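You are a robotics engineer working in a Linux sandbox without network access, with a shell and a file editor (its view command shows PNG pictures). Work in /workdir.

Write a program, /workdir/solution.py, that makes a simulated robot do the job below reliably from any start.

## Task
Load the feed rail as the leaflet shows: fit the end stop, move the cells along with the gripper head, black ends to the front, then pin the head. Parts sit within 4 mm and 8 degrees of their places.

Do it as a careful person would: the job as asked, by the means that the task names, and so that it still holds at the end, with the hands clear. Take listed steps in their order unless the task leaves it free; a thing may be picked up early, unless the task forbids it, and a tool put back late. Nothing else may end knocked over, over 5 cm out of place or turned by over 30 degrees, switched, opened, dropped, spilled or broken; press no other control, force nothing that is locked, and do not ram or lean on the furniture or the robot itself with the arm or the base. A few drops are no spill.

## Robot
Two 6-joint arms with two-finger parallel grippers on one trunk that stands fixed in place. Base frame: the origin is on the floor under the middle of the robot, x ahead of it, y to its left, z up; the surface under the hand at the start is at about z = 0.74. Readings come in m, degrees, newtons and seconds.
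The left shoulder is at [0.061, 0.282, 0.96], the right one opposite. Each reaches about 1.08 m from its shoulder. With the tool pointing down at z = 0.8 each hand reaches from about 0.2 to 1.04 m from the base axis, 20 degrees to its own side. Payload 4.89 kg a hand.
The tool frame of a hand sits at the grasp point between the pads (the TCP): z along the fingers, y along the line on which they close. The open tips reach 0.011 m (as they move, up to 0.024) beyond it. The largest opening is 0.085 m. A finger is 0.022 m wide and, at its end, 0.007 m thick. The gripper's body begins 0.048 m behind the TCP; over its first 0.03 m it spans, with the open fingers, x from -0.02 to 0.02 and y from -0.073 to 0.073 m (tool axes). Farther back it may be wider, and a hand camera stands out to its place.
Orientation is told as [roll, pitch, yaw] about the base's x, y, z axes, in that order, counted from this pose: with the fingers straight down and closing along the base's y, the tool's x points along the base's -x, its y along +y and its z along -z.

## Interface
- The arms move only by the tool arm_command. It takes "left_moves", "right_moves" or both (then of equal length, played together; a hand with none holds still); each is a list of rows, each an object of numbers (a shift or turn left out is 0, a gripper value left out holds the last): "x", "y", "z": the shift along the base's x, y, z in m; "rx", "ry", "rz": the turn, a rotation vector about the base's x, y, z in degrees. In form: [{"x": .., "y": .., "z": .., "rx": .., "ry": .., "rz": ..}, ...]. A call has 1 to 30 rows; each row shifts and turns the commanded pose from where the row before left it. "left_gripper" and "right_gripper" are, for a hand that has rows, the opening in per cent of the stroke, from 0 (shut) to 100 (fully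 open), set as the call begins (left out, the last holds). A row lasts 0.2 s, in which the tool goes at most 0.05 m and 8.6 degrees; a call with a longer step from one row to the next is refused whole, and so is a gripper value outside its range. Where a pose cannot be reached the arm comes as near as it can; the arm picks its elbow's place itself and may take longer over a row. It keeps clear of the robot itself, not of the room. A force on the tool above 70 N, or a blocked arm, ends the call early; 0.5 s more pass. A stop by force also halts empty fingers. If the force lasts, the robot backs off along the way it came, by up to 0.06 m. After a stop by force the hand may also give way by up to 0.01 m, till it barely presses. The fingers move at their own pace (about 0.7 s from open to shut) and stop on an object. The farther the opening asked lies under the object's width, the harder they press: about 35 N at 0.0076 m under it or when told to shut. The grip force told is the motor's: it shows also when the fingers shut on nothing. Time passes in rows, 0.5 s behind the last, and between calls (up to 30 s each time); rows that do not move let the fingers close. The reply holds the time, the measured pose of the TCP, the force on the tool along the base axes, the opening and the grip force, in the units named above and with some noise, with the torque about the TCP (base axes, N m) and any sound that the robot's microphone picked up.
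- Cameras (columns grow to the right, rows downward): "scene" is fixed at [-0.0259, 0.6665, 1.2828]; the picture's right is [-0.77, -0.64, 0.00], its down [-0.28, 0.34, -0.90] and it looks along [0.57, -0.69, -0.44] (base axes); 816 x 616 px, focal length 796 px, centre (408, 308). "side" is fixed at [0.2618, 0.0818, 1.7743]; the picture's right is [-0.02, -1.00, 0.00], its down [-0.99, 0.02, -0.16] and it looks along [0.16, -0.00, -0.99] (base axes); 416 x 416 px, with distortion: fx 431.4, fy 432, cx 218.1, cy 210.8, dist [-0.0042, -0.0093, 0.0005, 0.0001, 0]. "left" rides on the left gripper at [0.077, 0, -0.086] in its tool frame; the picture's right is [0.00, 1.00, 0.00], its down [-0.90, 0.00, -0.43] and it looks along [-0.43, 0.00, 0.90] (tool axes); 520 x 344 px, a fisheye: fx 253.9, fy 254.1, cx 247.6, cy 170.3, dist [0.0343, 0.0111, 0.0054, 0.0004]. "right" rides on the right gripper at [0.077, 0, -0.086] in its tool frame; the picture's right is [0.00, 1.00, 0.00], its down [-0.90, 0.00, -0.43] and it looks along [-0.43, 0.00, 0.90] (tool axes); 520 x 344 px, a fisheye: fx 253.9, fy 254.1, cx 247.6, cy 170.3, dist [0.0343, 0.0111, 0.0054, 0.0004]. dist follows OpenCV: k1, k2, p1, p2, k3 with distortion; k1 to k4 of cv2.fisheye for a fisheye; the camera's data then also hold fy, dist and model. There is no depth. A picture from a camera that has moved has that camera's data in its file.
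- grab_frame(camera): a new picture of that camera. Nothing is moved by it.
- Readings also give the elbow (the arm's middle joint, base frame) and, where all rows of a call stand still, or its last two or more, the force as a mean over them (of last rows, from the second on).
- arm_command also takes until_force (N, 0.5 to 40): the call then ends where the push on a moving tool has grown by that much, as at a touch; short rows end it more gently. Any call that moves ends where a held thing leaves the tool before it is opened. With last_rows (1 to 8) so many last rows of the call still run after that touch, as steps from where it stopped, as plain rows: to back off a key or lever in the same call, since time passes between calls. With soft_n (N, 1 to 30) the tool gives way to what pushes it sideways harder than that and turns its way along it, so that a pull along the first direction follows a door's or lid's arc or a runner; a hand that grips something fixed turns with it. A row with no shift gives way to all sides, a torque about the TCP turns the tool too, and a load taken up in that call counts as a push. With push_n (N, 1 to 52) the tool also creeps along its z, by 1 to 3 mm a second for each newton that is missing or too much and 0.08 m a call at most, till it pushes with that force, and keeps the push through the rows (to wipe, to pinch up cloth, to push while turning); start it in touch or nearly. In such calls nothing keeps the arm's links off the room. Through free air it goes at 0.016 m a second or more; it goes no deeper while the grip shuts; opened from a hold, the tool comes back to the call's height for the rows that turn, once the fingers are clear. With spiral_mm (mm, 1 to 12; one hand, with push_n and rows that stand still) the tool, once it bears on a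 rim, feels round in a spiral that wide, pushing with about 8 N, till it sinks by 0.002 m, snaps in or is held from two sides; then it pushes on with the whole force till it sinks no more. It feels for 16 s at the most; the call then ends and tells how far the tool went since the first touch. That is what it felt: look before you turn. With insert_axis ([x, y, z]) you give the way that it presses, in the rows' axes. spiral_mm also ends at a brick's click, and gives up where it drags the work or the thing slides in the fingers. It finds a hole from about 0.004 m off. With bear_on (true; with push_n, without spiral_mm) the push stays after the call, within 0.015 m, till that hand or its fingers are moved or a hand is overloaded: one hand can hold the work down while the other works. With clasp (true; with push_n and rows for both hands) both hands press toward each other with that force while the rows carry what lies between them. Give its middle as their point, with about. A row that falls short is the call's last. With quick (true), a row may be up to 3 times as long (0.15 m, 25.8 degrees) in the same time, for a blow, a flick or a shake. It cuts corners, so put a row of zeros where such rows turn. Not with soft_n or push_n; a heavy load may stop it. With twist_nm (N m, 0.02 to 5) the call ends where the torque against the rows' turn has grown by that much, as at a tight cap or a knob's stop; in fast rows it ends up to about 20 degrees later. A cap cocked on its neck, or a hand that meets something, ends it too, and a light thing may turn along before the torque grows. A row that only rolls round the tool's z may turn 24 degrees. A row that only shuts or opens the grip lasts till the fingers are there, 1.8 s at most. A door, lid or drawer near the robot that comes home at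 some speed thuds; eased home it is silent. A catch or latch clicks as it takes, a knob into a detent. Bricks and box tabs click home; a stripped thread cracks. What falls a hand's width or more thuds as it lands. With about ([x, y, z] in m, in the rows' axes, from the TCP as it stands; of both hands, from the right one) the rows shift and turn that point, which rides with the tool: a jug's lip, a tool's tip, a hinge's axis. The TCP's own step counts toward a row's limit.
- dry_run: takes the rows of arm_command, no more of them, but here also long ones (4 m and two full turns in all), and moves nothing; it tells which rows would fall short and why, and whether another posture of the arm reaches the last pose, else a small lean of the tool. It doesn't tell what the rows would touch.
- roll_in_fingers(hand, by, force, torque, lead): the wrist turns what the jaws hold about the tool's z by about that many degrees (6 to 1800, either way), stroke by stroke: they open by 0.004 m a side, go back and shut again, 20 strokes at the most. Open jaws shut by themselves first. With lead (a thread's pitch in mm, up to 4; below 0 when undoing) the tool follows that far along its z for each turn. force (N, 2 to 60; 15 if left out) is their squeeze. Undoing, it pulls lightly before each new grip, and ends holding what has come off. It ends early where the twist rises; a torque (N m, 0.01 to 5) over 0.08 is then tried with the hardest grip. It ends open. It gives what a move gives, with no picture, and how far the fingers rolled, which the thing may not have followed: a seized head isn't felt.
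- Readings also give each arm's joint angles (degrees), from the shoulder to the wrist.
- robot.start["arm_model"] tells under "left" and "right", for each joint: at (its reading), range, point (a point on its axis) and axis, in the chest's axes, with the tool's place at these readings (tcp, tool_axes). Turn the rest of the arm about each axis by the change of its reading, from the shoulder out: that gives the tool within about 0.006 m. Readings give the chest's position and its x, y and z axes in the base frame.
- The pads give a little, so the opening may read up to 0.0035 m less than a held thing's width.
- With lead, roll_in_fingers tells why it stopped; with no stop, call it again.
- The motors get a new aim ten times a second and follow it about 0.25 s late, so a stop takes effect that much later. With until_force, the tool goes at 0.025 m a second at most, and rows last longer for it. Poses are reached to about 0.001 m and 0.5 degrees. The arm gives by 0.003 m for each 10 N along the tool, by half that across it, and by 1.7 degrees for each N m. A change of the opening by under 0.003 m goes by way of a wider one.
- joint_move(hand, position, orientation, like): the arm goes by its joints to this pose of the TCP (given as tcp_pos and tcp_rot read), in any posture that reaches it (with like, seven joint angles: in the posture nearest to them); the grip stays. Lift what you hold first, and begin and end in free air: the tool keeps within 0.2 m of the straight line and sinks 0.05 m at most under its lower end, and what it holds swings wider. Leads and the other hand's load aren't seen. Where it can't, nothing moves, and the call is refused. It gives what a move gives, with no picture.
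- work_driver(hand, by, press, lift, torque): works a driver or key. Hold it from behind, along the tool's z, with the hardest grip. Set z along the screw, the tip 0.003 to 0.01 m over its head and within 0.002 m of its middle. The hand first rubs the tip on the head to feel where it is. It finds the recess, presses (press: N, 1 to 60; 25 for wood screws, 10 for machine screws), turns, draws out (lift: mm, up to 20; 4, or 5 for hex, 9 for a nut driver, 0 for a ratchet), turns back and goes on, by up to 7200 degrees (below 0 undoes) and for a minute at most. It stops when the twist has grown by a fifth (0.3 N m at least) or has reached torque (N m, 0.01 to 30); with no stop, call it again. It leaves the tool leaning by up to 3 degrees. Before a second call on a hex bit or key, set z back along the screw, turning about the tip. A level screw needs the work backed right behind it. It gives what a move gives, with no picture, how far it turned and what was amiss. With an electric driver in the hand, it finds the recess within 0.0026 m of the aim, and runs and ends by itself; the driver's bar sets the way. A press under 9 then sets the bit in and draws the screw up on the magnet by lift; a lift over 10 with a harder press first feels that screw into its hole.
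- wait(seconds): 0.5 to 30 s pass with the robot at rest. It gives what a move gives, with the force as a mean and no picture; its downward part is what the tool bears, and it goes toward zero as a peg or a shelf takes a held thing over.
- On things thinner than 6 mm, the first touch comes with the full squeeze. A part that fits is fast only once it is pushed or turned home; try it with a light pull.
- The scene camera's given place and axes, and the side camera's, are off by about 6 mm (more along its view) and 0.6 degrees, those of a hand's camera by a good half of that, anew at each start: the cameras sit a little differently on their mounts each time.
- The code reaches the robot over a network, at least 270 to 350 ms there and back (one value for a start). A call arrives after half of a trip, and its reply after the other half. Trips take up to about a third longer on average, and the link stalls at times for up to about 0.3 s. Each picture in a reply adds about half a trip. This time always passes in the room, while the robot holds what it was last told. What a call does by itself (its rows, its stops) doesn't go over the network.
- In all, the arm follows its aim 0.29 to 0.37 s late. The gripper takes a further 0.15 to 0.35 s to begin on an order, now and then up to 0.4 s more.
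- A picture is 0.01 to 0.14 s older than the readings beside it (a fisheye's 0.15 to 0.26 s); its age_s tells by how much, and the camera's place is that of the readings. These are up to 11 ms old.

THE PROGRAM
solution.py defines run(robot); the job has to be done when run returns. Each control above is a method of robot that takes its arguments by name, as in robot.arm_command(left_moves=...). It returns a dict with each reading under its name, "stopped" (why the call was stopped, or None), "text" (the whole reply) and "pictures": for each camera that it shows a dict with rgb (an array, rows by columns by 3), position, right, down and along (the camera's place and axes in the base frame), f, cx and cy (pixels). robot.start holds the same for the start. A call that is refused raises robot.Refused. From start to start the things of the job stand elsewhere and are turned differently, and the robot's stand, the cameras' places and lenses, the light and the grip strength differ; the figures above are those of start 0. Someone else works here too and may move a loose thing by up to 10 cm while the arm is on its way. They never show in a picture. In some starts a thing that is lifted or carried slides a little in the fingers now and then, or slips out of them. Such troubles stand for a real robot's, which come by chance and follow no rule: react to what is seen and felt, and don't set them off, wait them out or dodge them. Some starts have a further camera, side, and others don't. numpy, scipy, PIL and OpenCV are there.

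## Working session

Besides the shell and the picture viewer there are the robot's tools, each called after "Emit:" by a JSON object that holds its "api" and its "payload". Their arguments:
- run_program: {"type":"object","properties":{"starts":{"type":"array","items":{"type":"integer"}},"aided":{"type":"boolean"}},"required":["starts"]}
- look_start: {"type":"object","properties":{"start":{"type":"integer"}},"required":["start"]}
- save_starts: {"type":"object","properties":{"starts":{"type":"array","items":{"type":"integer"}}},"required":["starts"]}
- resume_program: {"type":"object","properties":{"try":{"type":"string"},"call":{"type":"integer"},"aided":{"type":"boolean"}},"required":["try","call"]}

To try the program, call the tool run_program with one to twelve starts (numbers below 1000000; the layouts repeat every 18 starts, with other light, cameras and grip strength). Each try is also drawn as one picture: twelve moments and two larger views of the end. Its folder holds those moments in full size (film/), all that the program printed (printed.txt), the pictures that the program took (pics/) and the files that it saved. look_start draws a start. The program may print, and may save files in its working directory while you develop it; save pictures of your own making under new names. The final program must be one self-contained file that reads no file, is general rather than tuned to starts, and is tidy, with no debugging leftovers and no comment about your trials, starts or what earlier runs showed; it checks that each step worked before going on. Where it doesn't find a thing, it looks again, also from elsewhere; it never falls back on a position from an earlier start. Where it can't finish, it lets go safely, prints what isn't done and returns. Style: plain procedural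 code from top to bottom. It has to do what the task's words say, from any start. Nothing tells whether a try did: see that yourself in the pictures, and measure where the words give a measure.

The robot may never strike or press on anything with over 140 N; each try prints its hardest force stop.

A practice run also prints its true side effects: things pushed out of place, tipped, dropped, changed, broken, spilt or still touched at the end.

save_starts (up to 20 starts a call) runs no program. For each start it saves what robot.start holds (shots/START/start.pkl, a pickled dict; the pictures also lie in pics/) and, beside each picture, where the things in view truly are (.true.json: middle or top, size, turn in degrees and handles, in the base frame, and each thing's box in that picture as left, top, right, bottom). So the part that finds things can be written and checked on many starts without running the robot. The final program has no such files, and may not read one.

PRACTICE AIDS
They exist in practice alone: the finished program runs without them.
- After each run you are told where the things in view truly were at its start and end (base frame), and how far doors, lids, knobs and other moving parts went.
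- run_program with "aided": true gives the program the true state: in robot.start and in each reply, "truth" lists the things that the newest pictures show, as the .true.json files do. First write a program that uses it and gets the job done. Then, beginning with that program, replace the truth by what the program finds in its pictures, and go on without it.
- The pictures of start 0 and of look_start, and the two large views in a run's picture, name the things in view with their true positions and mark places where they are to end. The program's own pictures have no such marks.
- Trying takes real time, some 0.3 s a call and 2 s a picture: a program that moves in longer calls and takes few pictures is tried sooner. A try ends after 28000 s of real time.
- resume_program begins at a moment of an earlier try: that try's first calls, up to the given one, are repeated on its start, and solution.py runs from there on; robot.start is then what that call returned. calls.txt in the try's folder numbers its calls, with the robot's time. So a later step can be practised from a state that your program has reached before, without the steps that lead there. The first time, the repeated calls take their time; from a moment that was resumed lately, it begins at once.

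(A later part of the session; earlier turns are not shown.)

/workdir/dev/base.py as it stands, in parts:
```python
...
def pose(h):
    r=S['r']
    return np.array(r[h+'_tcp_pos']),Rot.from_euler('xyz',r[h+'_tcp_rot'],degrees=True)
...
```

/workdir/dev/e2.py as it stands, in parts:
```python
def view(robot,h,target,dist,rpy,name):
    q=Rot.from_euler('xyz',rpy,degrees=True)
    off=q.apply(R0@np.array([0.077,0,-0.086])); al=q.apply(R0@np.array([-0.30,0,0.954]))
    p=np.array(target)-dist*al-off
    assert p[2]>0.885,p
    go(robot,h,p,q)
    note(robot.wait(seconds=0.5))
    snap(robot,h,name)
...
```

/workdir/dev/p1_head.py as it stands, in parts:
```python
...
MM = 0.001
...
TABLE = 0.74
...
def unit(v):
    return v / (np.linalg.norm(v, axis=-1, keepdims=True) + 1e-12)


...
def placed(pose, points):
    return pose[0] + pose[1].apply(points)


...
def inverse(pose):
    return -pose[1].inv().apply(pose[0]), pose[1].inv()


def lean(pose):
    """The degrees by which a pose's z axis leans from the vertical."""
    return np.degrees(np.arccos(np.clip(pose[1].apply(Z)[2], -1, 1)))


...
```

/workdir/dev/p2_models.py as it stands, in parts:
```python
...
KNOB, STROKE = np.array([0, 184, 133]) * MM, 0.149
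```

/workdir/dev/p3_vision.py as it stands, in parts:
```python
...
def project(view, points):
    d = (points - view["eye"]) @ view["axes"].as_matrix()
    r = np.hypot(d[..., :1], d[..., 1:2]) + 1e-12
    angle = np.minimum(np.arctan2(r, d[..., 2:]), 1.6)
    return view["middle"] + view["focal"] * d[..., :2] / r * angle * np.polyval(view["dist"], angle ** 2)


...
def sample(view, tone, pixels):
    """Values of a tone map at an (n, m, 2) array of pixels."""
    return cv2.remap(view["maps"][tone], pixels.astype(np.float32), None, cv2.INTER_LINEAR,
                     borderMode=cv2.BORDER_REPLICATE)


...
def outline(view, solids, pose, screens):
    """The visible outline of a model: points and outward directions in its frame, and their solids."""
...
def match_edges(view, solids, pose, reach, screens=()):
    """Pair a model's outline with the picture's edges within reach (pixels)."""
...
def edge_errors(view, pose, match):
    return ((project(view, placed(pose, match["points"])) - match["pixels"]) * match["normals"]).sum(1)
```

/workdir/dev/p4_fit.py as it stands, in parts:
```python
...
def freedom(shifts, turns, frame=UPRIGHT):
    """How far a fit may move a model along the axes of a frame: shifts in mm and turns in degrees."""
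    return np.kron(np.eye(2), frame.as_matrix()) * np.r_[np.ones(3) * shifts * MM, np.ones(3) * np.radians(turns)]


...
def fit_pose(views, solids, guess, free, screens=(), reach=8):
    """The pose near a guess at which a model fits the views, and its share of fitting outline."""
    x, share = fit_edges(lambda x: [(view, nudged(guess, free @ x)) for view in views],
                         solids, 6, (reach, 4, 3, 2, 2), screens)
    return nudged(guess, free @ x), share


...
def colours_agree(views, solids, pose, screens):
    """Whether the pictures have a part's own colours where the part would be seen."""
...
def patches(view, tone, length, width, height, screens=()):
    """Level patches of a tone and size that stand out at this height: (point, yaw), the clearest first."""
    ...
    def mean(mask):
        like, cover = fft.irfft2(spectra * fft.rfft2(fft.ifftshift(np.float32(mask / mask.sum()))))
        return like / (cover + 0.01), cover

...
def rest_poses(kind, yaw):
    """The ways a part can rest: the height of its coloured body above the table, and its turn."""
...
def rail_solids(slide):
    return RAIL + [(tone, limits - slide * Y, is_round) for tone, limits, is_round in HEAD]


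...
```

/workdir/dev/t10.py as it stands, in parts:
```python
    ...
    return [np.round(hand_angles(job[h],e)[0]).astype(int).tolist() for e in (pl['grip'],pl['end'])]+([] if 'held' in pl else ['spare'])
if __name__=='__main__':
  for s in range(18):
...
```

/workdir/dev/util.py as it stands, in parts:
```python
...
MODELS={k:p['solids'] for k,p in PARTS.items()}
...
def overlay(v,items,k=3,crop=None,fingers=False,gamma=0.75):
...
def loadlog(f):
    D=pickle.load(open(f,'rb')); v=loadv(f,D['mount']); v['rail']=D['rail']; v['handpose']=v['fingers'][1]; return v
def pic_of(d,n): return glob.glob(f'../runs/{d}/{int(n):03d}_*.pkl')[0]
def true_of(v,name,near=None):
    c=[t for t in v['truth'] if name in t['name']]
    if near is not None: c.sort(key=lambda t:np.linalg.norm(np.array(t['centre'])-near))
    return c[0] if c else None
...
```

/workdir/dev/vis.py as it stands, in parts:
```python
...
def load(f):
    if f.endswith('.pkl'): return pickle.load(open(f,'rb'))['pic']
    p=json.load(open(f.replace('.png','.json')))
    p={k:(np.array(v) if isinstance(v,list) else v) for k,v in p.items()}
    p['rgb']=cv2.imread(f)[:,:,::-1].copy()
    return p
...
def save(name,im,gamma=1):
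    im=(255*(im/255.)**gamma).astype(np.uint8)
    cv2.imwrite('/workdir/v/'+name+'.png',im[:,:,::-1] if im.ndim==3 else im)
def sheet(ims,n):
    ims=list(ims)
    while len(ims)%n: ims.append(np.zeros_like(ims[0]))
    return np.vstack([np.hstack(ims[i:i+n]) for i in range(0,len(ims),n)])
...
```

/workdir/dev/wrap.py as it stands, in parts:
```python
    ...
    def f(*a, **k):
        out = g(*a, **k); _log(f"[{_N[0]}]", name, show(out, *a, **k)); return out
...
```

```bash
cd /workdir/runs; for s in 1 3 6 8 9 10; do echo == $s; grep -v "off_seat\|calibrate\|refit_part\|loose_parts\|stroke_head\|find_slide" 016_start$s/log.txt | cut -c1-200; done
```

```text
== 1
[14] approach ('right', (([443.7, -148.3, 795.0], [0, 0, -3]), ([582.8, -152.1, 850.8], [0, 0, 0]), True, 0.03))
   guarded 74.8 free [-0.2, 0.1, 1.7] [0.1, 1.0, 0.7] gap 30.4
[14] pick (True, 16.1, 32.8)
!! 78.8 stopped in row 7 (right hand): the held thing left the tool; the commanded pose is now the measured one [] ([449.6, -148.2, 876.7], [0, 0, -2])
## dropped end stop ([-75.9, -152.3, 137.0], [17, -16, 0])
[18] seen_seated (False, ['end stop'])
[21] approach ('right', (([444.6, -147.0, 794.4], [0, 0, -3]), ([582.8, -152.1, 850.8], [0, 0, 0]), True, 0.03))
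   guarded 120.0 free [-0.4, 0.4, 0.7] [0.4, 0.3, 0.1] gap 30.2
[21] pick (True, 16.1, 32.7)
[22] see_held (([0.2, 0.9, -29.5], [0.01, 0.01, 1.0]), 'true [0.584, -0.152, 0.848] -90.0 1 err [0.2, 0.6, -1.1]')
   guarded 131.6 touch [0.1, -0.2, 3.5] [-0.1, -0.1, 1.0] gap 16.1
[22] insert (True, ['end stop'])
[24] seen_seated (True, ['end stop'])
[24] fit_in (True, ['end stop'])
   guarded 152.6 free [-0.8, -0.8, 1.1] [-0.1, 0.0, 0.1] gap 40.0
   guarded 161.6 free [-1.0, 2.3, 1.2] [-0.9, 10.2, 0.0] gap 21.8
[29] approach ('right', (([441.7, -206.3, 806.8], [0, 0, 8]), ([660.5, 35.6, 859.7], [0, 0, 0]), True, 0.032))
   guarded 204.1 free [-0.6, 0.4, -0.8] [-0.2, -0.9, 0.5] gap 31.9
[29] pick (True, 18.2, 32.6)
## dropped lock pin ([77.8, 40.9, 161.0], [16, 15, 0])
[33] seen_seated (False, ['lock pin'])
[35] approach ('right', None)
[36] approach ('right', None)
[40] approach ('right', None)
[40] approach ('right', None)
[43] approach ('left', None)
[44] approach ('left', None)
[48] approach ('left', None)
[48] approach ('left', None)
[50] fit_in (False, ['lock pin'])
== 3
[16] approach ('right', (([370.9, -133.0, 793.7], [0, 0, 9]), ([483.5, -151.5, 850.6], [0, 0, 0]), True, 0.03))
   guarded 81.4 free [0.4, -0.1, -1.6] [-0.4, -0.2, -0.3] gap 29.9
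[16] pick (True, 15.8, 29.7)
## dropped end stop ([-49.0, -152.3, 135.0], [-9, 6, 0])
[20] seen_seated (False, ['end stop'])
[23] approach ('right', (([298.5, -84.4, 798.5], [0, 0, -31]), ([483.5, -151.5, 850.6], [0, 0, 0]), True, 0.03))
   guarded 121.4 touch [0.1, -0.3, 12.5] [-0.4, 0.2, -0.2] gap 30.0
[23] pick (False, 30.0, 0.0)
[26] approach ('right', (([299.5, -85.8, 799.3], [0, 0, 151]), ([483.5, -151.5, 850.6], [0, 0, 0]), True, 0.03))
   guarded 144.7 free [0.5, 0.4, 1.3] [0.0, 0.0, -0.4] gap 30.0
[26] pick (True, 15.9, 29.8)
[27] see_held (([3.1, 1.3, -28.4], [-0.02, 0.0, 1.0]), 'true [0.486, -0.152, 0.854] 94.0 1 err [1.3, 1.2, -0.5]')
   guarded 160.8 touch [-0.0, -0.4, 3.7] [-1.6, 0.9, 1.1] gap 15.9
[27] insert (True, ['end stop'])
[29] seen_seated (True, ['end stop'])
[29] fit_in (True, ['end stop'])
   guarded 180.8 free [0.1, 0.3, -0.0] [-0.2, -0.1, -0.5] gap 40.1
   guarded 189.7 free [-0.2, 2.1, 0.1] [0.8, 3.1, 1.5] gap 22.2
[32] approach ('right', (([368.6, -228.5, 805.4], [0, 0, 3]), ([561.0, 36.2, 859.6], [0, 0, 0]), True, 0.032))
   guarded 221.5 free [-0.1, -0.1, 0.5] [-0.5, 0.3, 0.0] gap 32.1
[32] pick (True, 17.8, 29.8)
!! 229.5 None ['heard: thud'] ([378.4, 1.1, 900.6], [0, -24, 1])
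## dropped lock pin ([-104.5, -2.3, 161.1], [0, -23, 1])
[36] seen_seated (False, ['lock pin'])
[40] approach ('right', (([350.7, -42.1, 767.3], [0, 0, 137]), ([469.6, 105.8, 819.8], [0, 0, 0]), False, 0.032))
   guarded 275.0 touch [0.7, -0.1, 4.0] [-0.1, 0.8, 0.8] gap 31.7
[40] pick (True, 17.5, 29.8)
   guarded 289.7 touch [0.1, -0.6, 23.5] [-0.8, 0.2, 1.0] gap 17.5
[40] set_down (None, [])
[43] approach ('right', (([458.3, 106.6, 822.5], [0, -45, 0]), ([544.3, 36.2, 855.8], [0, 45, -180]), True, 0.032))
   guarded 316.3 free [-1.2, -0.5, 0.1] [0.2, -0.2, -0.1] gap 32.4
[43] pick (True, 17.4, 29.8)
[44] see_held (([8.4, 0.2, -36.8], [-0.7, 0.0, 0.71]), 'true [0.56, 0.036, 0.887] 56.0 1 err [3.0, -0.2, -3.3]')
   guarded 334.5 touch [-1.4, 0.4, 33.8] [-0.6, -0.2, 1.3] gap 17.4
[45] see_held (([8.1, 0.3, -37.3], [-0.7, 0.0, 0.72]), 'true [0.557, 0.037, 0.874] 56.0 1 err [3.2, -0.6, -3.5]')
   guarded 341.5 touch [-1.1, -0.2, 33.5] [0.5, -0.3, 1.1] gap 17.4
[46] see_held (([8.3, 0.3, -37.4], [-0.69, 0.0, 0.72]), 'true [0.558, 0.037, 0.874] 56.0 1 err [2.7, -0.6, -3.0]')
   guarded 350.6 touch [1.3, -0.2, 10.6] [1.9, -0.7, 0.6] gap 17.4
[46] insert (True, ['lock pin'])
[48] seen_seated (True, ['lock pin'])
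[48] fit_in (True, ['lock pin'])
== 6
[14] approach ('right', (([319.8, -129.2, 793.5], [0, 0, 21]), ([531.4, -200.6, 850.6], [0, 0, 0]), True, 0.03))
   guarded 71.7 free [0.2, 0.2, 0.4] [0.0, 0.3, 0.4] gap 30.4
[14] pick (True, 16.2, 31.3)
## dropped end stop ([-211.4, -80.6, 110.0], [0, 0, 21])
[18] seen_seated (False, ['end stop'])
[21] approach ('right', (([318.1, -129.7, 793.6], [0, 0, 19]), ([531.4, -200.6, 850.6], [0, 0, 0]), True, 0.03))
   guarded 114.4 free [-0.6, -0.1, 0.6] [-0.1, 0.2, -0.2] gap 30.0
[21] pick (True, 16.1, 30.6)
!! 120.4 stopped in row 17 (right hand): the held thing left the tool; the commanded pose is now the measured one ['heard: thud'] ([483.7, -199.4, 876.2], [0, 0, 0])
[21] insert (False, ['end stop'])
[25] seen_seated (False, ['end stop'])
[28] approach ('right', (([412.6, -186.2, 793.7], [0, 0, 3]), ([531.4, -200.6, 850.6], [0, 0, 0]), True, 0.03))
   guarded 152.0 free [0.4, 0.3, 0.6] [-0.5, 0.6, 0.3] gap 29.6
[28] pick (True, 15.9, 30.4)
[29] see_held (([-0.7, 1.7, -28.9], [0.0, 0.01, 1.0]), 'true [0.532, -0.2, 0.846] -90.0 0 err [-0.5, 1.9, -0.6]')
   guarded 164.0 touch [-0.1, -0.3, 4.0] [0.1, 0.5, 0.8] gap 15.9
[29] insert (True, ['end stop'])
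[31] seen_seated (True, ['end stop'])
[31] fit_in (True, ['end stop'])
   guarded 184.7 free [0.3, -0.2, 0.8] [-0.3, 0.3, 0.2] gap 40.3
   guarded 193.7 free [0.2, 2.8, 0.9] [4.0, 5.5, -0.4] gap 22.0
[36] approach ('right', (([415.3, -270.5, 805.8], [0, 0, -2]), ([609.0, -12.9, 859.6], [0, 0, 0]), True, 0.032))
   guarded 241.1 free [-0.1, 0.2, -0.4] [0.2, -0.4, -0.4] gap 32.4
[36] pick (True, 18.1, 30.4)
## dropped lock pin ([-105.7, -15.4, 161.1], [25, 2, -1])
[40] seen_seated (False, ['lock pin'])
[46] approach ('right', (([324.4, 14.7, 764.9], [0, 0, -27]), ([517.6, 56.7, 819.9], [0, 0, -180]), False, 0.032))
   guarded 308.2 free [0.4, 0.7, -0.3] [-0.5, -0.3, 0.5] gap 31.8
[46] pick (True, 17.6, 30.4)
   guarded 324.8 touch [-0.1, 0.6, 15.6] [0.1, -0.7, 0.8] gap 17.6
[46] set_down (None, [])
[49] approach ('right', (([503.6, 60.7, 821.6], [0, -45, 0]), ([592.3, -12.9, 855.8], [0, 45, -180]), True, 0.032))
   guarded 358.4 free [-0.8, 0.5, 1.2] [-0.4, 0.3, 0.0] gap 32.4
[49] pick (True, 17.8, 30.4)
[50] see_held (([11.6, -0.6, -37.4], [-0.71, -0.01, 0.71]), 'true [0.611, -0.012, 0.885] -53.0 1 err [0.3, 0.1, -4.5]')
   guarded 379.3 touch [1.3, -0.7, 11.6] [0.3, -0.3, 0.1] gap 17.8
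[50] insert (True, ['lock pin'])
[52] seen_seated (True, ['lock pin'])
[52] fit_in (True, ['lock pin'])
== 8
[16] approach ('right', (([337.2, -158.7, 793.5], [0, 0, -9]), ([480.9, -152.2, 850.7], [0, 0, 0]), True, 0.03))
   guarded 83.3 free [0.4, -1.7, -1.2] [-0.3, 1.0, -0.3] gap 30.1
[16] pick (True, 16.2, 33.5)
## dropped end stop ([-25.1, -152.3, 135.0], [11, 21, 0])
[20] seen_seated (False, ['end stop'])
[23] approach ('right', None)
[26] approach ('right', None)
[29] approach ('right', None)
[33] approach ('right', None)
[35] approach ('right', None)
[38] approach ('right', None)
[43] approach ('left', (([329.9, -75.5, 793.1], [24, -25, -54]), ([482.4, -169.2, 849.5], [0, 45, -90]), True, 0.03))
   guarded 274.9 free [0.0, -1.0, 0.5] [0.3, -0.7, 0.2] gap 29.6
[43] pick (True, 16.3, 33.7)
[44] see_held (([5.1, -0.5, -30.2], [-0.68, 0.02, 0.73]), 'true [0.482, -0.152, 0.852] -90.0 1 err [-0.3, 0.2, 2.3]')
   guarded 289.0 touch [0.1, -0.2, 7.2] [0.2, -0.3, -0.2] gap 16.3
[44] insert (True, ['end stop'])
!! 292.1 None ['left hand out of reach, approached as far as the arm can: row 3 (row 3: the arm would meet the other arm; short by 0.013 m and 0.0 degrees)'] ([481.3, -191.1, 874.1], [2, 43, -89])
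!! missed 292.1 ([481.3, -191.1, 874.1], [2, 43, -89]) ([481.7, -190.0, 919.9], [2, 43, -89]) [53.0, 69.7, 0.0, 20.0, 53.4, 115.2, -28.0]
!! 293.8 None ['left hand out of reach, approached as far as the arm can: row 1 (row 1: the arm would meet the other arm; short by 0.027 m and 0.0 degrees)'] ([481.4, -190.9, 874.0], [2, 43, -89])
!! missed 293.8 ([481.4, -190.9, 874.0], [2, 43, -89]) ([493.3, -110.2, 937.7], [-20, 0, 0]) [53.0, 69.7, 0.0, 20.0, 53.3, 115.3, -28.0]
!! 294.9 None ['left hand out of reach, approached as far as the arm can: row 1 (row 1: the arm would meet the other arm; short by 0.028 m and 0.0 degrees)'] ([481.4, -190.9, 874.0], [2, 43, -89])
!! missed 294.9 ([481.4, -190.9, 874.0], [2, 43, -89]) ([493.3, -110.2, 937.7], [-20, 0, 0]) [53.0, 69.7, 0.0, 20.0, 53.3, 115.3, -28.0]
!! 296.7 None ['left hand out of reach, approached as far as the arm can: row 1 (row 1: the arm would meet the other arm; short by 0.029 m and 0.0 degrees)'] ([481.4, -190.9, 874.0], [2, 43, -89])
!! missed 296.7 ([481.4, -190.9, 874.0], [2, 43, -89]) ([493.2, -194.9, 937.6], [20, 0, 0]) [53.0, 69.7, 0.0, 20.0, 53.3, 115.3, -28.0]
!! 297.9 None ['left hand out of reach, approached as far as the arm can: row 1 (row 1: the arm would meet the other arm; short by 0.029 m and 0.0 degrees)'] ([481.3, -190.9, 874.0], [2, 43, -89])
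!! missed 297.9 ([481.3, -190.9, 874.0], [2, 43, -89]) ([493.2, -194.9, 937.6], [20, 0, 0]) [53.0, 69.7, 0.0, 20.0, 53.3, 115.3, -28.0]
[46] seen_seated (True, ['end stop'])
[46] fit_in (True, ['end stop'])
!! 300.6 None ['left hand out of reach, approached as far as the arm can: row 1 (row 1: the arm would meet the other arm; short by 0.028 m and 0.0 degrees)'] ([481.4, -190.9, 874.0], [2, 43, -89])
!! missed 300.6 ([481.4, -190.9, 874.0], [2, 43, -89]) ([482.6, 183.8, 907.5], [0, 0, 0]) [53.0, 69.7, 0.0, 20.0, 53.3, 115.3, -28.0]
!! 301.7 None ['left hand out of reach, approached as far as the arm can: row 1 (row 1: the arm would meet the other arm; short by 0.028 m and 0.0 degrees)'] ([481.4, -190.9, 874.0], [2, 43, -89])
!! missed 301.7 ([481.4, -190.9, 874.0], [2, 43, -89]) ([482.6, 183.8, 907.5], [0, 0, 0]) [53.0, 69.7, 0.0, 20.0, 53.3, 115.3, -28.0]
   guarded 318.0 touch [-1.2, -44.6, 2.2] [-1.2, -1.6, -0.1] gap 40.1
   guarded 329.1 free [0.2, -0.6, 0.8] [-0.1, 0.6, 0.9] gap 39.9
   guarded 337.7 free [0.1, 2.5, 0.8] [-1.5, 3.2, 4.4] gap 22.0
[52] approach ('right', (([383.8, -268.8, 804.9], [0, 0, 5]), ([558.3, 35.6, 859.6], [0, 0, 0]), True, 0.032))
   guarded 378.5 free [-1.2, -0.3, -0.0] [-0.9, 0.6, 0.6] gap 31.7
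[52] pick (True, 17.9, 33.9)
!! 389.3 None ['heard: thud'] ([446.4, 96.9, 900.4], [-10, 26, 0])
## dropped lock pin ([-54.3, 95.3, 161.0], [-10, 25, 0])
[56] seen_seated (False, ['lock pin'])
[62] approach ('right', (([388.4, 160.3, 766.5], [0, -30, 59]), ([457.7, 105.0, 822.0], [0, -30, 0]), False, 0.032))
   guarded 440.5 touch [-2.4, -4.1, 6.9] [0.7, -0.5, 0.7] gap 32.0
[62] pick (False, 32.0, 0.1)
[65] approach ('right', (([389.3, 160.1, 765.7], [0, 30, -121]), ([457.7, 105.0, 822.0], [0, 30, -180]), False, 0.032))
   guarded 468.2 touch [-1.3, -3.6, 7.7] [0.3, 0.0, -0.5] gap 31.5
[65] pick (False, 31.5, 0.1)
[68] approach ('right', (([394.1, 168.4, 765.2], [0, 0, 0]), ([483.4, 105.1, 820.5], [0, 0, 0]), False, 0.085))
   guarded 494.3 free [-0.7, 0.2, 0.9] [-0.9, 0.0, -1.0] gap 84.6
[68] pick (True, 25.6, 33.8)
   guarded 506.2 touch [0.4, 0.5, 16.7] [-1.1, 0.1, 0.6] gap 25.6
[68] set_down (None, [])
[71] approach ('right', (([485.0, 105.4, 821.5], [0, 0, 44]), ([466.9, 105.1, 819.6], [0, 0, 0]), False, 0.032))
   guarded 534.5 free [0.5, -0.1, 0.6] [0.6, 1.2, 0.5] gap 32.2
[71] pick (True, 17.7, 33.6)
   guarded 545.0 touch [0.4, 0.3, 18.5] [-1.1, 0.4, -0.4] gap 17.7
[71] set_down (None, [])
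[74] approach ('right', (([453.4, 106.2, 822.9], [0, -45, 0]), ([541.6, 35.5, 855.8], [0, 45, -180]), True, 0.032))
   guarded 570.2 free [0.0, -0.8, 0.5] [-0.5, 0.0, 0.2] gap 32.7
[74] pick (True, 17.5, 34.1)
[75] see_held (([10.8, 0.3, -37.6], [-0.7, 0.0, 0.71]), 'true [0.561, 0.036, 0.885] 101.0 0 err [-0.1, -0.3, -3.4]')
   guarded 590.8 touch [1.8, -0.3, 9.5] [0.5, -0.2, 0.8] gap 17.5
[75] insert (True, ['lock pin'])
[77] seen_seated (True, ['lock pin'])
[77] fit_in (True, ['lock pin'])
== 9
[15] approach ('right', (([386.2, -135.1, 793.9], [0, 0, 67]), ([532.0, -150.9, 850.5], [0, 0, 0]), True, 0.03))
   guarded 76.8 free [-0.3, 1.5, 0.3] [0.4, -0.7, 0.4] gap 30.3
[15] pick (True, 16.1, 38.4)
## dropped end stop ([-44.3, -152.3, 135.0], [20, 15, 0])
[19] seen_seated (False, ['end stop'])
[24] approach ('right', (([363.7, -94.1, 769.3], [0, 0, -98]), ([534.1, 106.4, 820.4], [0, 0, 0]), False, 0.085))
   guarded 144.0 free [1.8, 0.2, 0.2] [-0.7, 0.2, -0.7] gap 84.9
[24] pick (True, 60.9, 38.4)
   guarded 156.4 touch [0.8, 0.5, 31.4] [-1.1, 0.9, -0.8] gap 60.9
[24] set_down (None, [])
[27] approach ('right', (([561.1, 108.6, 836.5], [0, 2, -3]), ([518.8, 106.4, 829.3], [0, 2, -180]), False, 0.03))
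   guarded 180.2 free [-1.0, -0.7, 1.0] [-0.4, -0.3, 0.4] gap 29.9
[27] pick (True, 15.8, 38.6)
   guarded 195.1 touch [-0.7, -0.5, 20.4] [-0.1, -0.7, -1.0] gap 15.8
[27] set_down (None, [])
[30] approach ('right', (([503.9, 107.2, 825.3], [0, -45, 0]), ([532.0, -134.2, 849.7], [0, 45, 90]), True, 0.03))
   guarded 225.5 free [0.2, 0.2, -0.3] [-0.3, 0.2, -0.1] gap 29.3
[30] pick (True, 15.7, 38.6)
!! 229.9 stopped in row 9 (right hand): the held thing left the tool; the commanded pose is now the measured one [] ([506.7, 86.5, 917.9], [0, -37, 8])
[30] insert (False, ['end stop'])
[34] seen_seated (False, ['end stop'])
[37] approach ('right', (([569.2, 130.8, 836.0], [1, 3, 14]), ([518.2, 106.6, 829.2], [1, 3, -180]), False, 0.03))
   guarded 266.7 free [-0.1, 1.0, -0.1] [-0.6, -0.9, 0.5] gap 30.2
[37] pick (True, 16.2, 39.4)
   guarded 281.0 touch [0.5, -0.4, 19.1] [-0.1, -0.7, 0.7] gap 16.2
[37] set_down (None, [])
[40] approach ('right', (([507.3, 107.1, 825.9], [0, -45, 1]), ([532.0, -134.2, 849.7], [0, 45, 90]), True, 0.03))
   guarded 313.6 free [-0.7, -0.6, 1.0] [0.4, 0.2, -0.6] gap 30.1
[40] pick (True, 16.3, 38.9)
[41] see_held (([7.7, 0.1, -33.4], [-0.67, 0.02, 0.74]), 'true [0.534, -0.152, 0.89] 90.0 1 err [-1.0, -0.5, -0.1]')
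   guarded 328.6 touch [0.0, -1.0, 18.2] [-0.2, 0.1, -0.8] gap 16.3
[42] see_held (([7.0, 0.3, -31.0], [-0.68, 0.0, 0.73]), 'true [0.532, -0.152, 0.845] 88.0 3 err [-0.4, 0.6, 1.7]')
   guarded 335.6 touch [-0.1, -0.5, 6.2] [0.0, 0.2, 0.9] gap 16.3
[42] insert (True, ['end stop'])
[44] seen_seated (True, ['end stop'])
[44] fit_in (True, ['end stop'])
   guarded 358.7 free [-0.1, 0.9, 0.4] [0.0, -0.2, 0.1] gap 39.6
   guarded 367.6 free [-0.2, 2.5, 0.3] [-1.5, 8.3, 4.7] gap 21.9
!! missed 384.5 ([490.0, -200.9, 831.2], [2, 0, -42]) ([486.4, -203.5, 823.8], [0, 0, -42]) [10.2, 14.3, 0.0, 126.0, 141.9, 88.7, 52.6]
!! missed 387.1 ([487.7, -203.4, 831.3], [1, 0, -42]) ([486.4, -203.5, 823.8], [0, 0, -42]) [10.0, 14.2, 0.0, 126.0, 141.0, 88.9, 52.0]
!! missed 389.9 ([446.8, -243.2, 810.8], [-3, 0, -42]) ([452.7, -240.5, 823.8], [0, 0, -42]) [7.6, 12.1, 0.0, 132.4, 142.0, 92.3, 50.2]
[48] approach ('right', (([444.3, -233.5, 805.4], [0, 0, -4]), ([609.1, 37.0, 859.4], [0, 0, 0]), True, 0.032))
   guarded 412.1 free [1.0, 0.7, -0.9] [0.9, 0.8, -0.1] gap 32.0
[48] pick (True, 17.7, 38.6)
## dropped lock pin ([45.9, 95.3, 161.0], [-29, -26, 0])
[52] seen_seated (False, ['lock pin'])
[56] approach ('right', None)
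[58] approach ('right', None)
[61] approach ('right', None)
[66] approach ('right', None)
[70] approach ('left', None)
[72] approach ('left', None)
[75] approach ('left', None)
[79] fit_in (False, ['lock pin'])
== 10
[14] approach ('right', (([310.6, -65.4, 794.6], [0, 0, 6]), ([480.5, -152.3, 850.8], [0, 0, 0]), True, 0.03))
   guarded 72.8 free [1.9, -0.3, 0.6] [-0.1, 0.8, -1.0] gap 30.2
[14] pick (True, 15.6, 34.1)
## dropped end stop ([-155.5, -82.5, 135.6], [-29, -17, 5])
[18] seen_seated (False, ['end stop'])
[21] approach ('right', (([355.3, -41.4, 794.4], [0, 0, -13]), ([480.5, -152.3, 850.8], [0, 0, 0]), True, 0.03))
   guarded 114.4 free [-0.1, -0.9, -0.8] [0.5, 0.0, 0.2] gap 30.1
[21] pick (True, 16.0, 34.2)
[22] see_held (([-0.3, 0.5, -28.1], [0.01, 0.0, 1.0]), 'true [0.482, -0.151, 0.846] -90.0 1 err [-2.0, 0.4, -0.4]')
   guarded 125.9 touch [0.3, 0.2, 3.6] [0.0, -0.1, -0.4] gap 16.0
[22] insert (True, ['end stop'])
[24] seen_seated (True, ['end stop'])
[24] fit_in (True, ['end stop'])
   guarded 145.9 free [0.5, 1.4, -2.1] [-0.1, -0.3, -1.0] gap 39.4
   guarded 154.9 free [0.8, 2.3, -1.8] [-1.6, 4.4, 0.4] gap 21.9
[29] approach ('right', (([397.8, -279.0, 804.8], [0, 0, 2]), ([558.2, 35.3, 859.9], [0, 0, 0]), True, 0.032))
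   guarded 196.2 free [0.9, -0.3, -1.0] [-0.2, 0.2, 0.6] gap 32.6
[29] pick (True, 17.9, 34.2)
!! 204.8 None ['heard: thud'] ([397.8, -53.4, 900.5], [27, -29, 1])
## dropped lock pin ([-82.0, -57.3, 161.0], [27, -29, 1])
[33] seen_seated (False, ['lock pin'])
[37] approach ('right', (([403.4, -10.8, 765.8], [0, 0, 0]), ([483.3, 105.0, 820.9], [0, 0, 0]), False, 0.085))
   guarded 247.5 free [-2.2, -1.1, 1.4] [-0.3, 0.5, 0.0] gap 85.1
[37] pick (True, 26.0, 33.9)
   guarded 259.7 touch [-0.3, -0.6, 17.5] [-0.1, -0.5, 2.3] gap 26.0
[37] set_down (None, [])
[46] approach ('right', None)
[55] approach ('right', None)
[61] approach ('right', (([484.2, 116.8, 822.3], [0, 45, 122]), ([541.4, 35.3, 856.1], [0, -45, 0]), True, 0.032))
   guarded 429.5 free [1.5, -0.1, -0.3] [0.3, -0.2, -0.4] gap 32.0
[61] pick (True, 18.0, 33.8)
[62] see_held (([-14.6, 0.9, -26.4], [0.7, 0.0, 0.71]), 'true [0.558, 0.037, 0.886] -128.0 0 err [-8.9, 0.3, 0.0]')
   guarded 446.5 touch [0.5, 1.0, 36.2] [0.1, 1.2, 1.1] gap 17.6
[63] see_held (([-13.2, 0.5, -27.9], [0.68, 0.01, 0.73]), 'true [0.568, 0.035, 0.872] -128.0 0 err [-6.2, 0.7, -0.1]')
   guarded 452.9 touch [0.3, 1.8, 36.2] [-1.0, -0.6, 1.0] gap 17.6
[64] see_held (([-12.5, 0.5, -28.3], [0.68, 0.01, 0.74]), 'true [0.565, 0.036, 0.872] -128.0 2 err [-6.1, 0.8, -0.8]')
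   guarded 459.2 touch [0.8, -0.2, 36.4] [0.8, 0.0, 1.3] gap 17.6
[65] see_held (([-12.6, 0.7, -28.4], [0.68, 0.01, 0.74]), 'true [0.564, 0.032, 0.873] -128.0 2 err [-5.2, 1.2, -0.8]')
   guarded 465.6 touch [0.3, -0.4, 36.4] [1.1, 0.3, 1.2] gap 17.6
[66] see_held (([-12.6, 0.6, -28.4], [0.68, 0.02, 0.73]), 'true [0.564, 0.035, 0.872] -128.0 2 err [-6.0, 0.7, -0.5]')
   guarded 474.4 touch [-1.0, 0.6, 10.5] [-3.2, -0.4, 1.1] gap 17.6
[66] insert (True, ['lock pin'])
[68] seen_seated (True, ['lock pin'])
[68] fit_in (True, ['lock pin'])
```

```bash
cd /workdir/dev; export OMP_NUM_THREADS=1; nproc; cat > r1.py <<'E'
from util import *
import re,sys,ast
from multiprocessing import Pool
def items(run):
    out=[]; slide=0
    for l in open(f'../runs/{run}/log.txt'):
        if 'stroke_head (True' in l and run>'014': slide=STROKE
        m=re.match(r"\[(\d+)\] loose_parts \('(lock pin|end stop)'",l)
        if m:
            n=int(m[1]); f=pic_of(run,n); ns=[n]
            if 'approach' in f and 'approach' in pic_of(run,n-1): ns=[n,n-1]
            out.append((run,tuple(ns),m[2],STROKE if m[2]=='lock pin' else 0))
    return out
def work(it):
    run,ns,kind,slide=it
    vs=[loadlog(pic_of(run,k)) for k in ns]; v=vs[0]
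    t=true_of(v,kind) if v['truth'] else None
    if not t: return None
    scr=[(rail_solids(slide),v['rail'])]; M=MODELS[kind]; tone,limits,_=M[0]
    width,_,length=np.sort(np.ptp(limits,axis=0)); level=rest_poses(kind,0)[0][0]
    x,y,_=placed(inverse(v['rail']),t['centre']); floor=TABLE+0.056 if (-0.06<x<0.095 and -0.2<y<0.21 and t['centre'][2]>0.79) else TABLE
    P=[p for p in patches(v,tone,length,width,floor+level,scr) if np.linalg.norm(p[0][:2]-t['centre'][:2])<0.06]
    if not P: return None
    point,yaw=P[0]; sight=point-v['eye']; R=[]
    for gi,(height,rotation) in enumerate(rest_poses(kind,yaw)):
        g=(point+sight*(height-level)/sight[2]-rotation.apply(limits.mean(0)),rotation)
        p,s=fit_pose(vs,M,g,freedom((6,6,3),(3,3,10)),scr)
        if s>0.45 and colours_agree(vs,M,p,scr):
            C=np.zeros(len(M)); N=np.zeros(len(M))
            for u in vs:
                m=match_edges(u,M,p,2,scr); e=np.abs(edge_errors(u,p,m))<1.2
                C+=np.bincount(m['owner'][e],minlength=len(M)); N+=np.bincount(outline(u,M,p,scr)[2],minlength=len(M))
            R.append(dict(gi=gi,s=s,C=C,N=N,err=np.linalg.norm(p[0]-t['centre']),lean=lean(p),pose=p))
    return dict(it=it,tilt=t['tilt'],z=t['centre'][2],R=R)
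if __name__=='__main__':
    its=[i for r in sorted(os.listdir('../runs')) if r[:3] in('012','014','015','016') and os.path.exists(f'../runs/{r}/log.txt') for i in items(r)]
    print(len(its))
    with Pool(os.cpu_count()) as p: D=[d for d in p.map(work,its,1) if d]
    pickle.dump(D,open('r1.pkl','wb')); print(len(D))
E
time python r1.py
```

```text
1
702
604
real	8m52.093s
user	17m12.601s
sys	0m12.007s
```

```bash
cd /workdir/dev; export OMP_NUM_THREADS=1; cat > r2.py <<'E'
from util import *
from collections import Counter
D=pickle.load(open('r1.pkl','rb'))
W={'lock pin':np.array([1,.25,1]),'end stop':np.array([1,1,.25,.25])}
def ev(name,f):
    c=Counter()
    for d in D:
        kind=d['it'][2]; R=[r for r in d['R'] if r['s']>0.55]
        if not R: continue
        ok=lambda r:r['err']<(0.009 if len(d['it'][1])==2 else 0.013) and abs(r['lean']-d['tilt'])<25
        if not any(map(ok,R)): c[kind,len(d['it'][1]),d['tilt']>45,'none']+=1; continue
        b=max(R,key=lambda r:f(r,W[kind],kind))
        c[kind,len(d['it'][1]),d['tilt']>45,ok(b)]+=1
    print(f'{name:26s}',' | '.join(f"{k[4:]} v{n} {'lie' if l else 'up'} {c[k,n,l,False]}/{c[k,n,l,False]+c[k,n,l,True]}" for k in W for n in (1,2) for l in (False,True)))
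    return c
c=ev('share',lambda r,w,k:r['s']); print({k:v for k,v in c.items() if k[3]=='none'})
ev('s2*close',lambda r,w,k:r['s']**2*(r['C']@w))
ev('s4*close',lambda r,w,k:r['s']**4*(r['C']@w))
ev('s2*closeU',lambda r,w,k:r['s']**2*r['C'].sum())
ev('s4*closeU',lambda r,w,k:r['s']**4*r['C'].sum())
ev('s6*closeU',lambda r,w,k:r['s']**6*r['C'].sum())
for b in (1.2,1.5,2):
  ev(f's4*closeU first {b}',lambda r,w,k:r['s']**4*r['C'].sum()*(b if r['gi']==0 else 1))
  ev(f's2*closeU first {b}',lambda r,w,k:r['s']**2*r['C'].sum()*(b if r['gi']==0 else 1))
  ev(f's4*close first {b}',lambda r,w,k:r['s']**4*(r['C']@w)*(b if r['gi']==0 else 1))
E
python r2.py
```

```text
share                       pin v1 up 3/38 |  pin v1 lie 18/96 |  pin v2 up 0/21 |  pin v2 lie 22/74 | stop v1 up 0/51 | stop v1 lie 2/64 | stop v2 up 0/37 | stop v2 lie 4/49
{('end stop', 1, False, 'none'): 12, ('end stop', 1, True, 'none'): 12, ('lock pin', 1, True, 'none'): 7, ('lock pin', 2, True, 'none'): 6, ('end stop', 2, True, 'none'): 2, ('end stop', 2, False, 'none'): 1}
s2*close                    pin v1 up 14/38 |  pin v1 lie 16/96 |  pin v2 up 0/21 |  pin v2 lie 21/74 | stop v1 up 0/51 | stop v1 lie 1/64 | stop v2 up 0/37 | stop v2 lie 2/49
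s4*close                    pin v1 up 5/38 |  pin v1 lie 16/96 |  pin v2 up 0/21 |  pin v2 lie 22/74 | stop v1 up 0/51 | stop v1 lie 2/64 | stop v2 up 0/37 | stop v2 lie 2/49
s2*closeU                   pin v1 up 22/38 |  pin v1 lie 11/96 |  pin v2 up 0/21 |  pin v2 lie 16/74 | stop v1 up 0/51 | stop v1 lie 1/64 | stop v2 up 0/37 | stop v2 lie 2/49
s4*closeU                   pin v1 up 8/38 |  pin v1 lie 10/96 |  pin v2 up 0/21 |  pin v2 lie 19/74 | stop v1 up 0/51 | stop v1 lie 2/64 | stop v2 up 0/37 | stop v2 lie 2/49
s6*closeU                   pin v1 up 5/38 |  pin v1 lie 10/96 |  pin v2 up 0/21 |  pin v2 lie 22/74 | stop v1 up 0/51 | stop v1 lie 1/64 | stop v2 up 0/37 | stop v2 lie 3/49
s4*closeU first 1.2         pin v1 up 3/38 |  pin v1 lie 12/96 |  pin v2 up 0/21 |  pin v2 lie 19/74 | stop v1 up 0/51 | stop v1 lie 2/64 | stop v2 up 0/37 | stop v2 lie 2/49
s2*closeU first 1.2         pin v1 up 9/38 |  pin v1 lie 13/96 |  pin v2 up 0/21 |  pin v2 lie 16/74 | stop v1 up 0/51 | stop v1 lie 1/64 | stop v2 up 0/37 | stop v2 lie 2/49
s4*close first 1.2          pin v1 up 2/38 |  pin v1 lie 16/96 |  pin v2 up 0/21 |  pin v2 lie 22/74 | stop v1 up 0/51 | stop v1 lie 2/64 | stop v2 up 0/37 | stop v2 lie 2/49
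s4*closeU first 1.5         pin v1 up 0/38 |  pin v1 lie 12/96 |  pin v2 up 0/21 |  pin v2 lie 19/74 | stop v1 up 0/51 | stop v1 lie 2/64 | stop v2 up 0/37 | stop v2 lie 2/49
s2*closeU first 1.5         pin v1 up 1/38 |  pin v1 lie 13/96 |  pin v2 up 0/21 |  pin v2 lie 16/74 | stop v1 up 0/51 | stop v1 lie 1/64 | stop v2 up 0/37 | stop v2 lie 2/49
s4*close first 1.5          pin v1 up 0/38 |  pin v1 lie 20/96 |  pin v2 up 0/21 |  pin v2 lie 22/74 | stop v1 up 0/51 | stop v1 lie 2/64 | stop v2 up 0/37 | stop v2 lie 2/49
s4*closeU first 2           pin v1 up 0/38 |  pin v1 lie 19/96 |  pin v2 up 0/21 |  pin v2 lie 19/74 | stop v1 up 0/51 | stop v1 lie 2/64 | stop v2 up 0/37 | stop v2 lie 2/49
s2*closeU first 2           pin v1 up 0/38 |  pin v1 lie 33/96 |  pin v2 up 0/21 |  pin v2 lie 16/74 | stop v1 up 0/51 | stop v1 lie 1/64 | stop v2 up 0/37 | stop v2 lie 2/49
s4*close first 2            pin v1 up 0/38 |  pin v1 lie 33/96 |  pin v2 up 0/21 |  pin v2 lie 22/74 | stop v1 up 0/51 | stop v1 lie 2/64 | stop v2 up 0/37 | stop v2 lie 2/49
```

```bash
cd /workdir/dev; export OMP_NUM_THREADS=1; cat > r3.py <<'E'
from util import *
D=pickle.load(open('r1.pkl','rb')); ims=[]; seen={}
for d in D:
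    run,ns,kind,slide=d['it']
    if kind!='lock pin' or len(ns)!=2 or d['tilt']<45: continue
    R=[r for r in d['R'] if r['s']>0.55]
    ok=lambda r:r['err']<0.009 and abs(r['lean']-d['tilt'])<25
    f=lambda r:r['s']**2*r['C'].sum()
    if not R or ok(max(R,key=f)) or not any(map(ok,R)): continue
    b=max(R,key=f); g=max(filter(ok,R),key=f)
    print(run,ns,'bad',round(b['s'],2),b['C'],b['N'],round(b['err']*1000),round(b['lean']),'good',round(g['s'],2),g['C'],g['N'])
    seen[run]=seen.get(run,0)+1
    if seen[run]>2: continue
    vs=[loadlog(pic_of(run,k)) for k in ns]; scr=[(rail_solids(slide),vs[0]['rail'])]
    ims+=[overlay(u,[(MODELS[kind],r['pose'],scr)],k=3,crop=300) for r in (g,b) for u in vs]
save('a',sheet(ims[:24],4))
E
python r3.py
```

```text
014_start16 (53, 52) bad 0.68 [79. 21. 13.] [87. 82. 36.] 32 88 good 0.62 [58. 40. 22.] [86. 97. 30.]
014_start16 (56, 55) bad 0.69 [81. 17. 15.] [85. 82. 34.] 33 88 good 0.57 [49. 40. 28.] [84. 95. 31.]
014_start16 (59, 58) bad 0.7 [80. 14. 21.] [90. 82. 35.] 31 79 good 0.62 [70. 34. 14.] [91. 78. 36.]
014_start16 (62, 61) bad 0.68 [64. 31. 28.] [81. 93. 35.] 32 91 good 0.63 [57. 39. 22.] [83. 96. 30.]
016_start3 (40, 39) bad 0.77 [81. 24. 16.] [ 92. 110.  16.] 31 84 good 0.7 [67. 36. 25.] [88. 76. 34.]
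016_start4 (44, 43) bad 0.77 [88.  2. 19.] [88. 72. 30.] 32 86 good 0.66 [70. 59.  7.] [ 99. 115.   7.]
016_start4 (47, 46) bad 0.8 [85.  0. 27.] [86. 71. 34.] 32 85 good 0.66 [66. 36. 21.] [ 87. 106.  21.]
016_start4 (54, 53) bad 0.8 [86.  1. 27.] [87. 72. 33.] 33 84 good 0.63 [62. 36. 17.] [87. 99. 25.]
016_start4 (61, 60) bad 0.82 [84.  0. 34.] [86. 77. 36.] 32 86 good 0.66 [55. 43. 26.] [ 82. 113.  26.]
016_start4 (65, 64) bad 0.81 [82.  0. 31.] [84. 74. 35.] 32 84 good 0.68 [53. 48. 31.] [ 79. 108.  31.]
016_start4 (70, 69) bad 0.77 [84.  1. 30.] [88. 77. 36.] 32 87 good 0.71 [61. 52. 24.] [ 79. 110.  29.]
016_start4 (74, 73) bad 0.84 [82.  0. 34.] [84. 74. 35.] 32 87 good 0.68 [57. 48. 24.] [ 75. 101.  31.]
016_start4 (79, 78) bad 0.78 [83.  0. 29.] [88. 76. 36.] 33 89 good 0.66 [56. 58. 21.] [ 84. 113.  28.]
016_start4 (84, 83) bad 0.78 [85.  0. 31.] [87. 76. 36.] 33 86 good 0.68 [58. 54. 22.] [ 81. 112.  30.]
016_start8 (68, 67) bad 0.74 [67. 26. 32.] [84. 93. 32.] 31 89 good 0.7 [72. 42. 21.] [90. 84. 36.]
016_start9 (61, 60) bad 0.75 [ 9.  6. 12.] [12.  8. 13.] 23 88 good 0.82 [12.  0.  6.] [13.  0.  6.]
```

View /workdir/v/a.png

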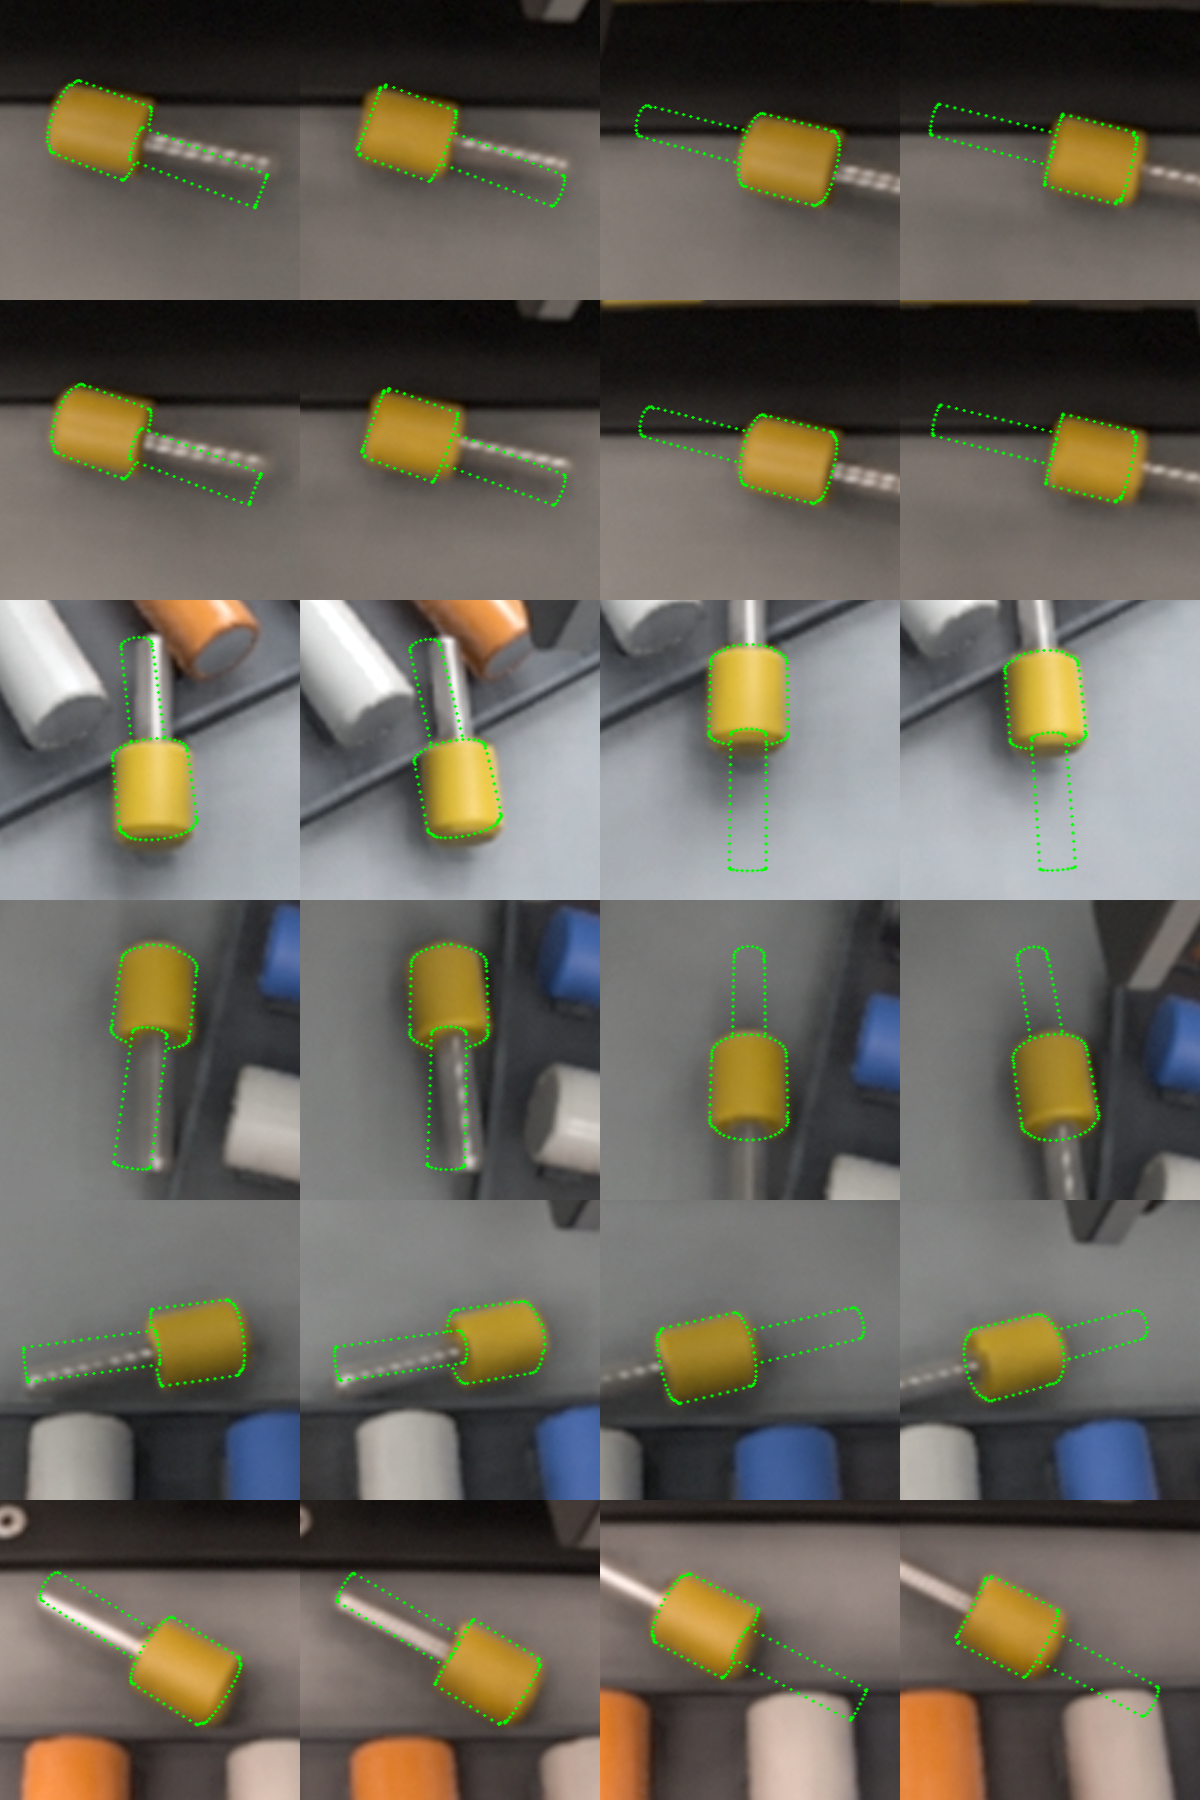

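```bash
cd /workdir/dev; export OMP_NUM_THREADS=1; cat > r4.py <<'E'
from util import *
D=pickle.load(open('r1.pkl','rb'))
def gleam(view,pose):
    axis=placed(pose,np.outer(np.linspace(-21,2,12)*MM,Z))
    across=unit(np.cross(axis-view["eye"],pose[1].apply(Z)))
    light=sample(view,"light",project(view,axis[:,None]+across[:,None]*np.linspace(-7,7,15)[:,None]*MM))
    return np.median(light[:,2:-2].max(1)-light[:,[0,-1]].max(1))
G={}
for d in D:
    run,ns,kind,slide=d['it']
    if kind!='lock pin': continue
    vs=[loadlog(pic_of(run,k)) for k in ns]
    for r in d['R']:
        if r['s']<0.55 or not 45<r['lean']<135: continue
        ok=r['err']<0.013 and abs(r['lean']-d['tilt'])<25
        r['g']=max(gleam(u,r['pose']) for u in vs)
        G.setdefault((len(ns),d['tilt']>45,bool(ok)),[]).append(r['g'])
for k in sorted(G): print(k,len(G[k]),np.round(np.percentile(G[k],[0,2,5,10,25,50,75,90,95,98,100]),3))
pickle.dump(D,open('r1.pkl','wb'))
E
python r4.py
```

```text
(1, False, False) 276 [-0.066 -0.039 -0.022 -0.017 -0.011 -0.007 -0.002  0.001  0.004  0.008
  0.016]
(1, True, False) 483 [-0.129 -0.084 -0.051 -0.035 -0.014 -0.007 -0.003  0.001  0.005  0.042
  0.126]
(1, True, True) 250 [-0.254 -0.162 -0.084 -0.03   0.014  0.184  0.382  0.54   0.619  0.673
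  0.854]
(2, False, False) 3 [0.004 0.004 0.004 0.005 0.006 0.008 0.009 0.01  0.01  0.01  0.01 ]
(2, True, False) 180 [-0.2   -0.096 -0.059 -0.042 -0.019 -0.003  0.004  0.02   0.096  0.192
  0.544]
(2, True, True) 143 [-0.112 -0.045 -0.003  0.048  0.201  0.469  0.658  0.815  0.891  0.959
  1.017]
```

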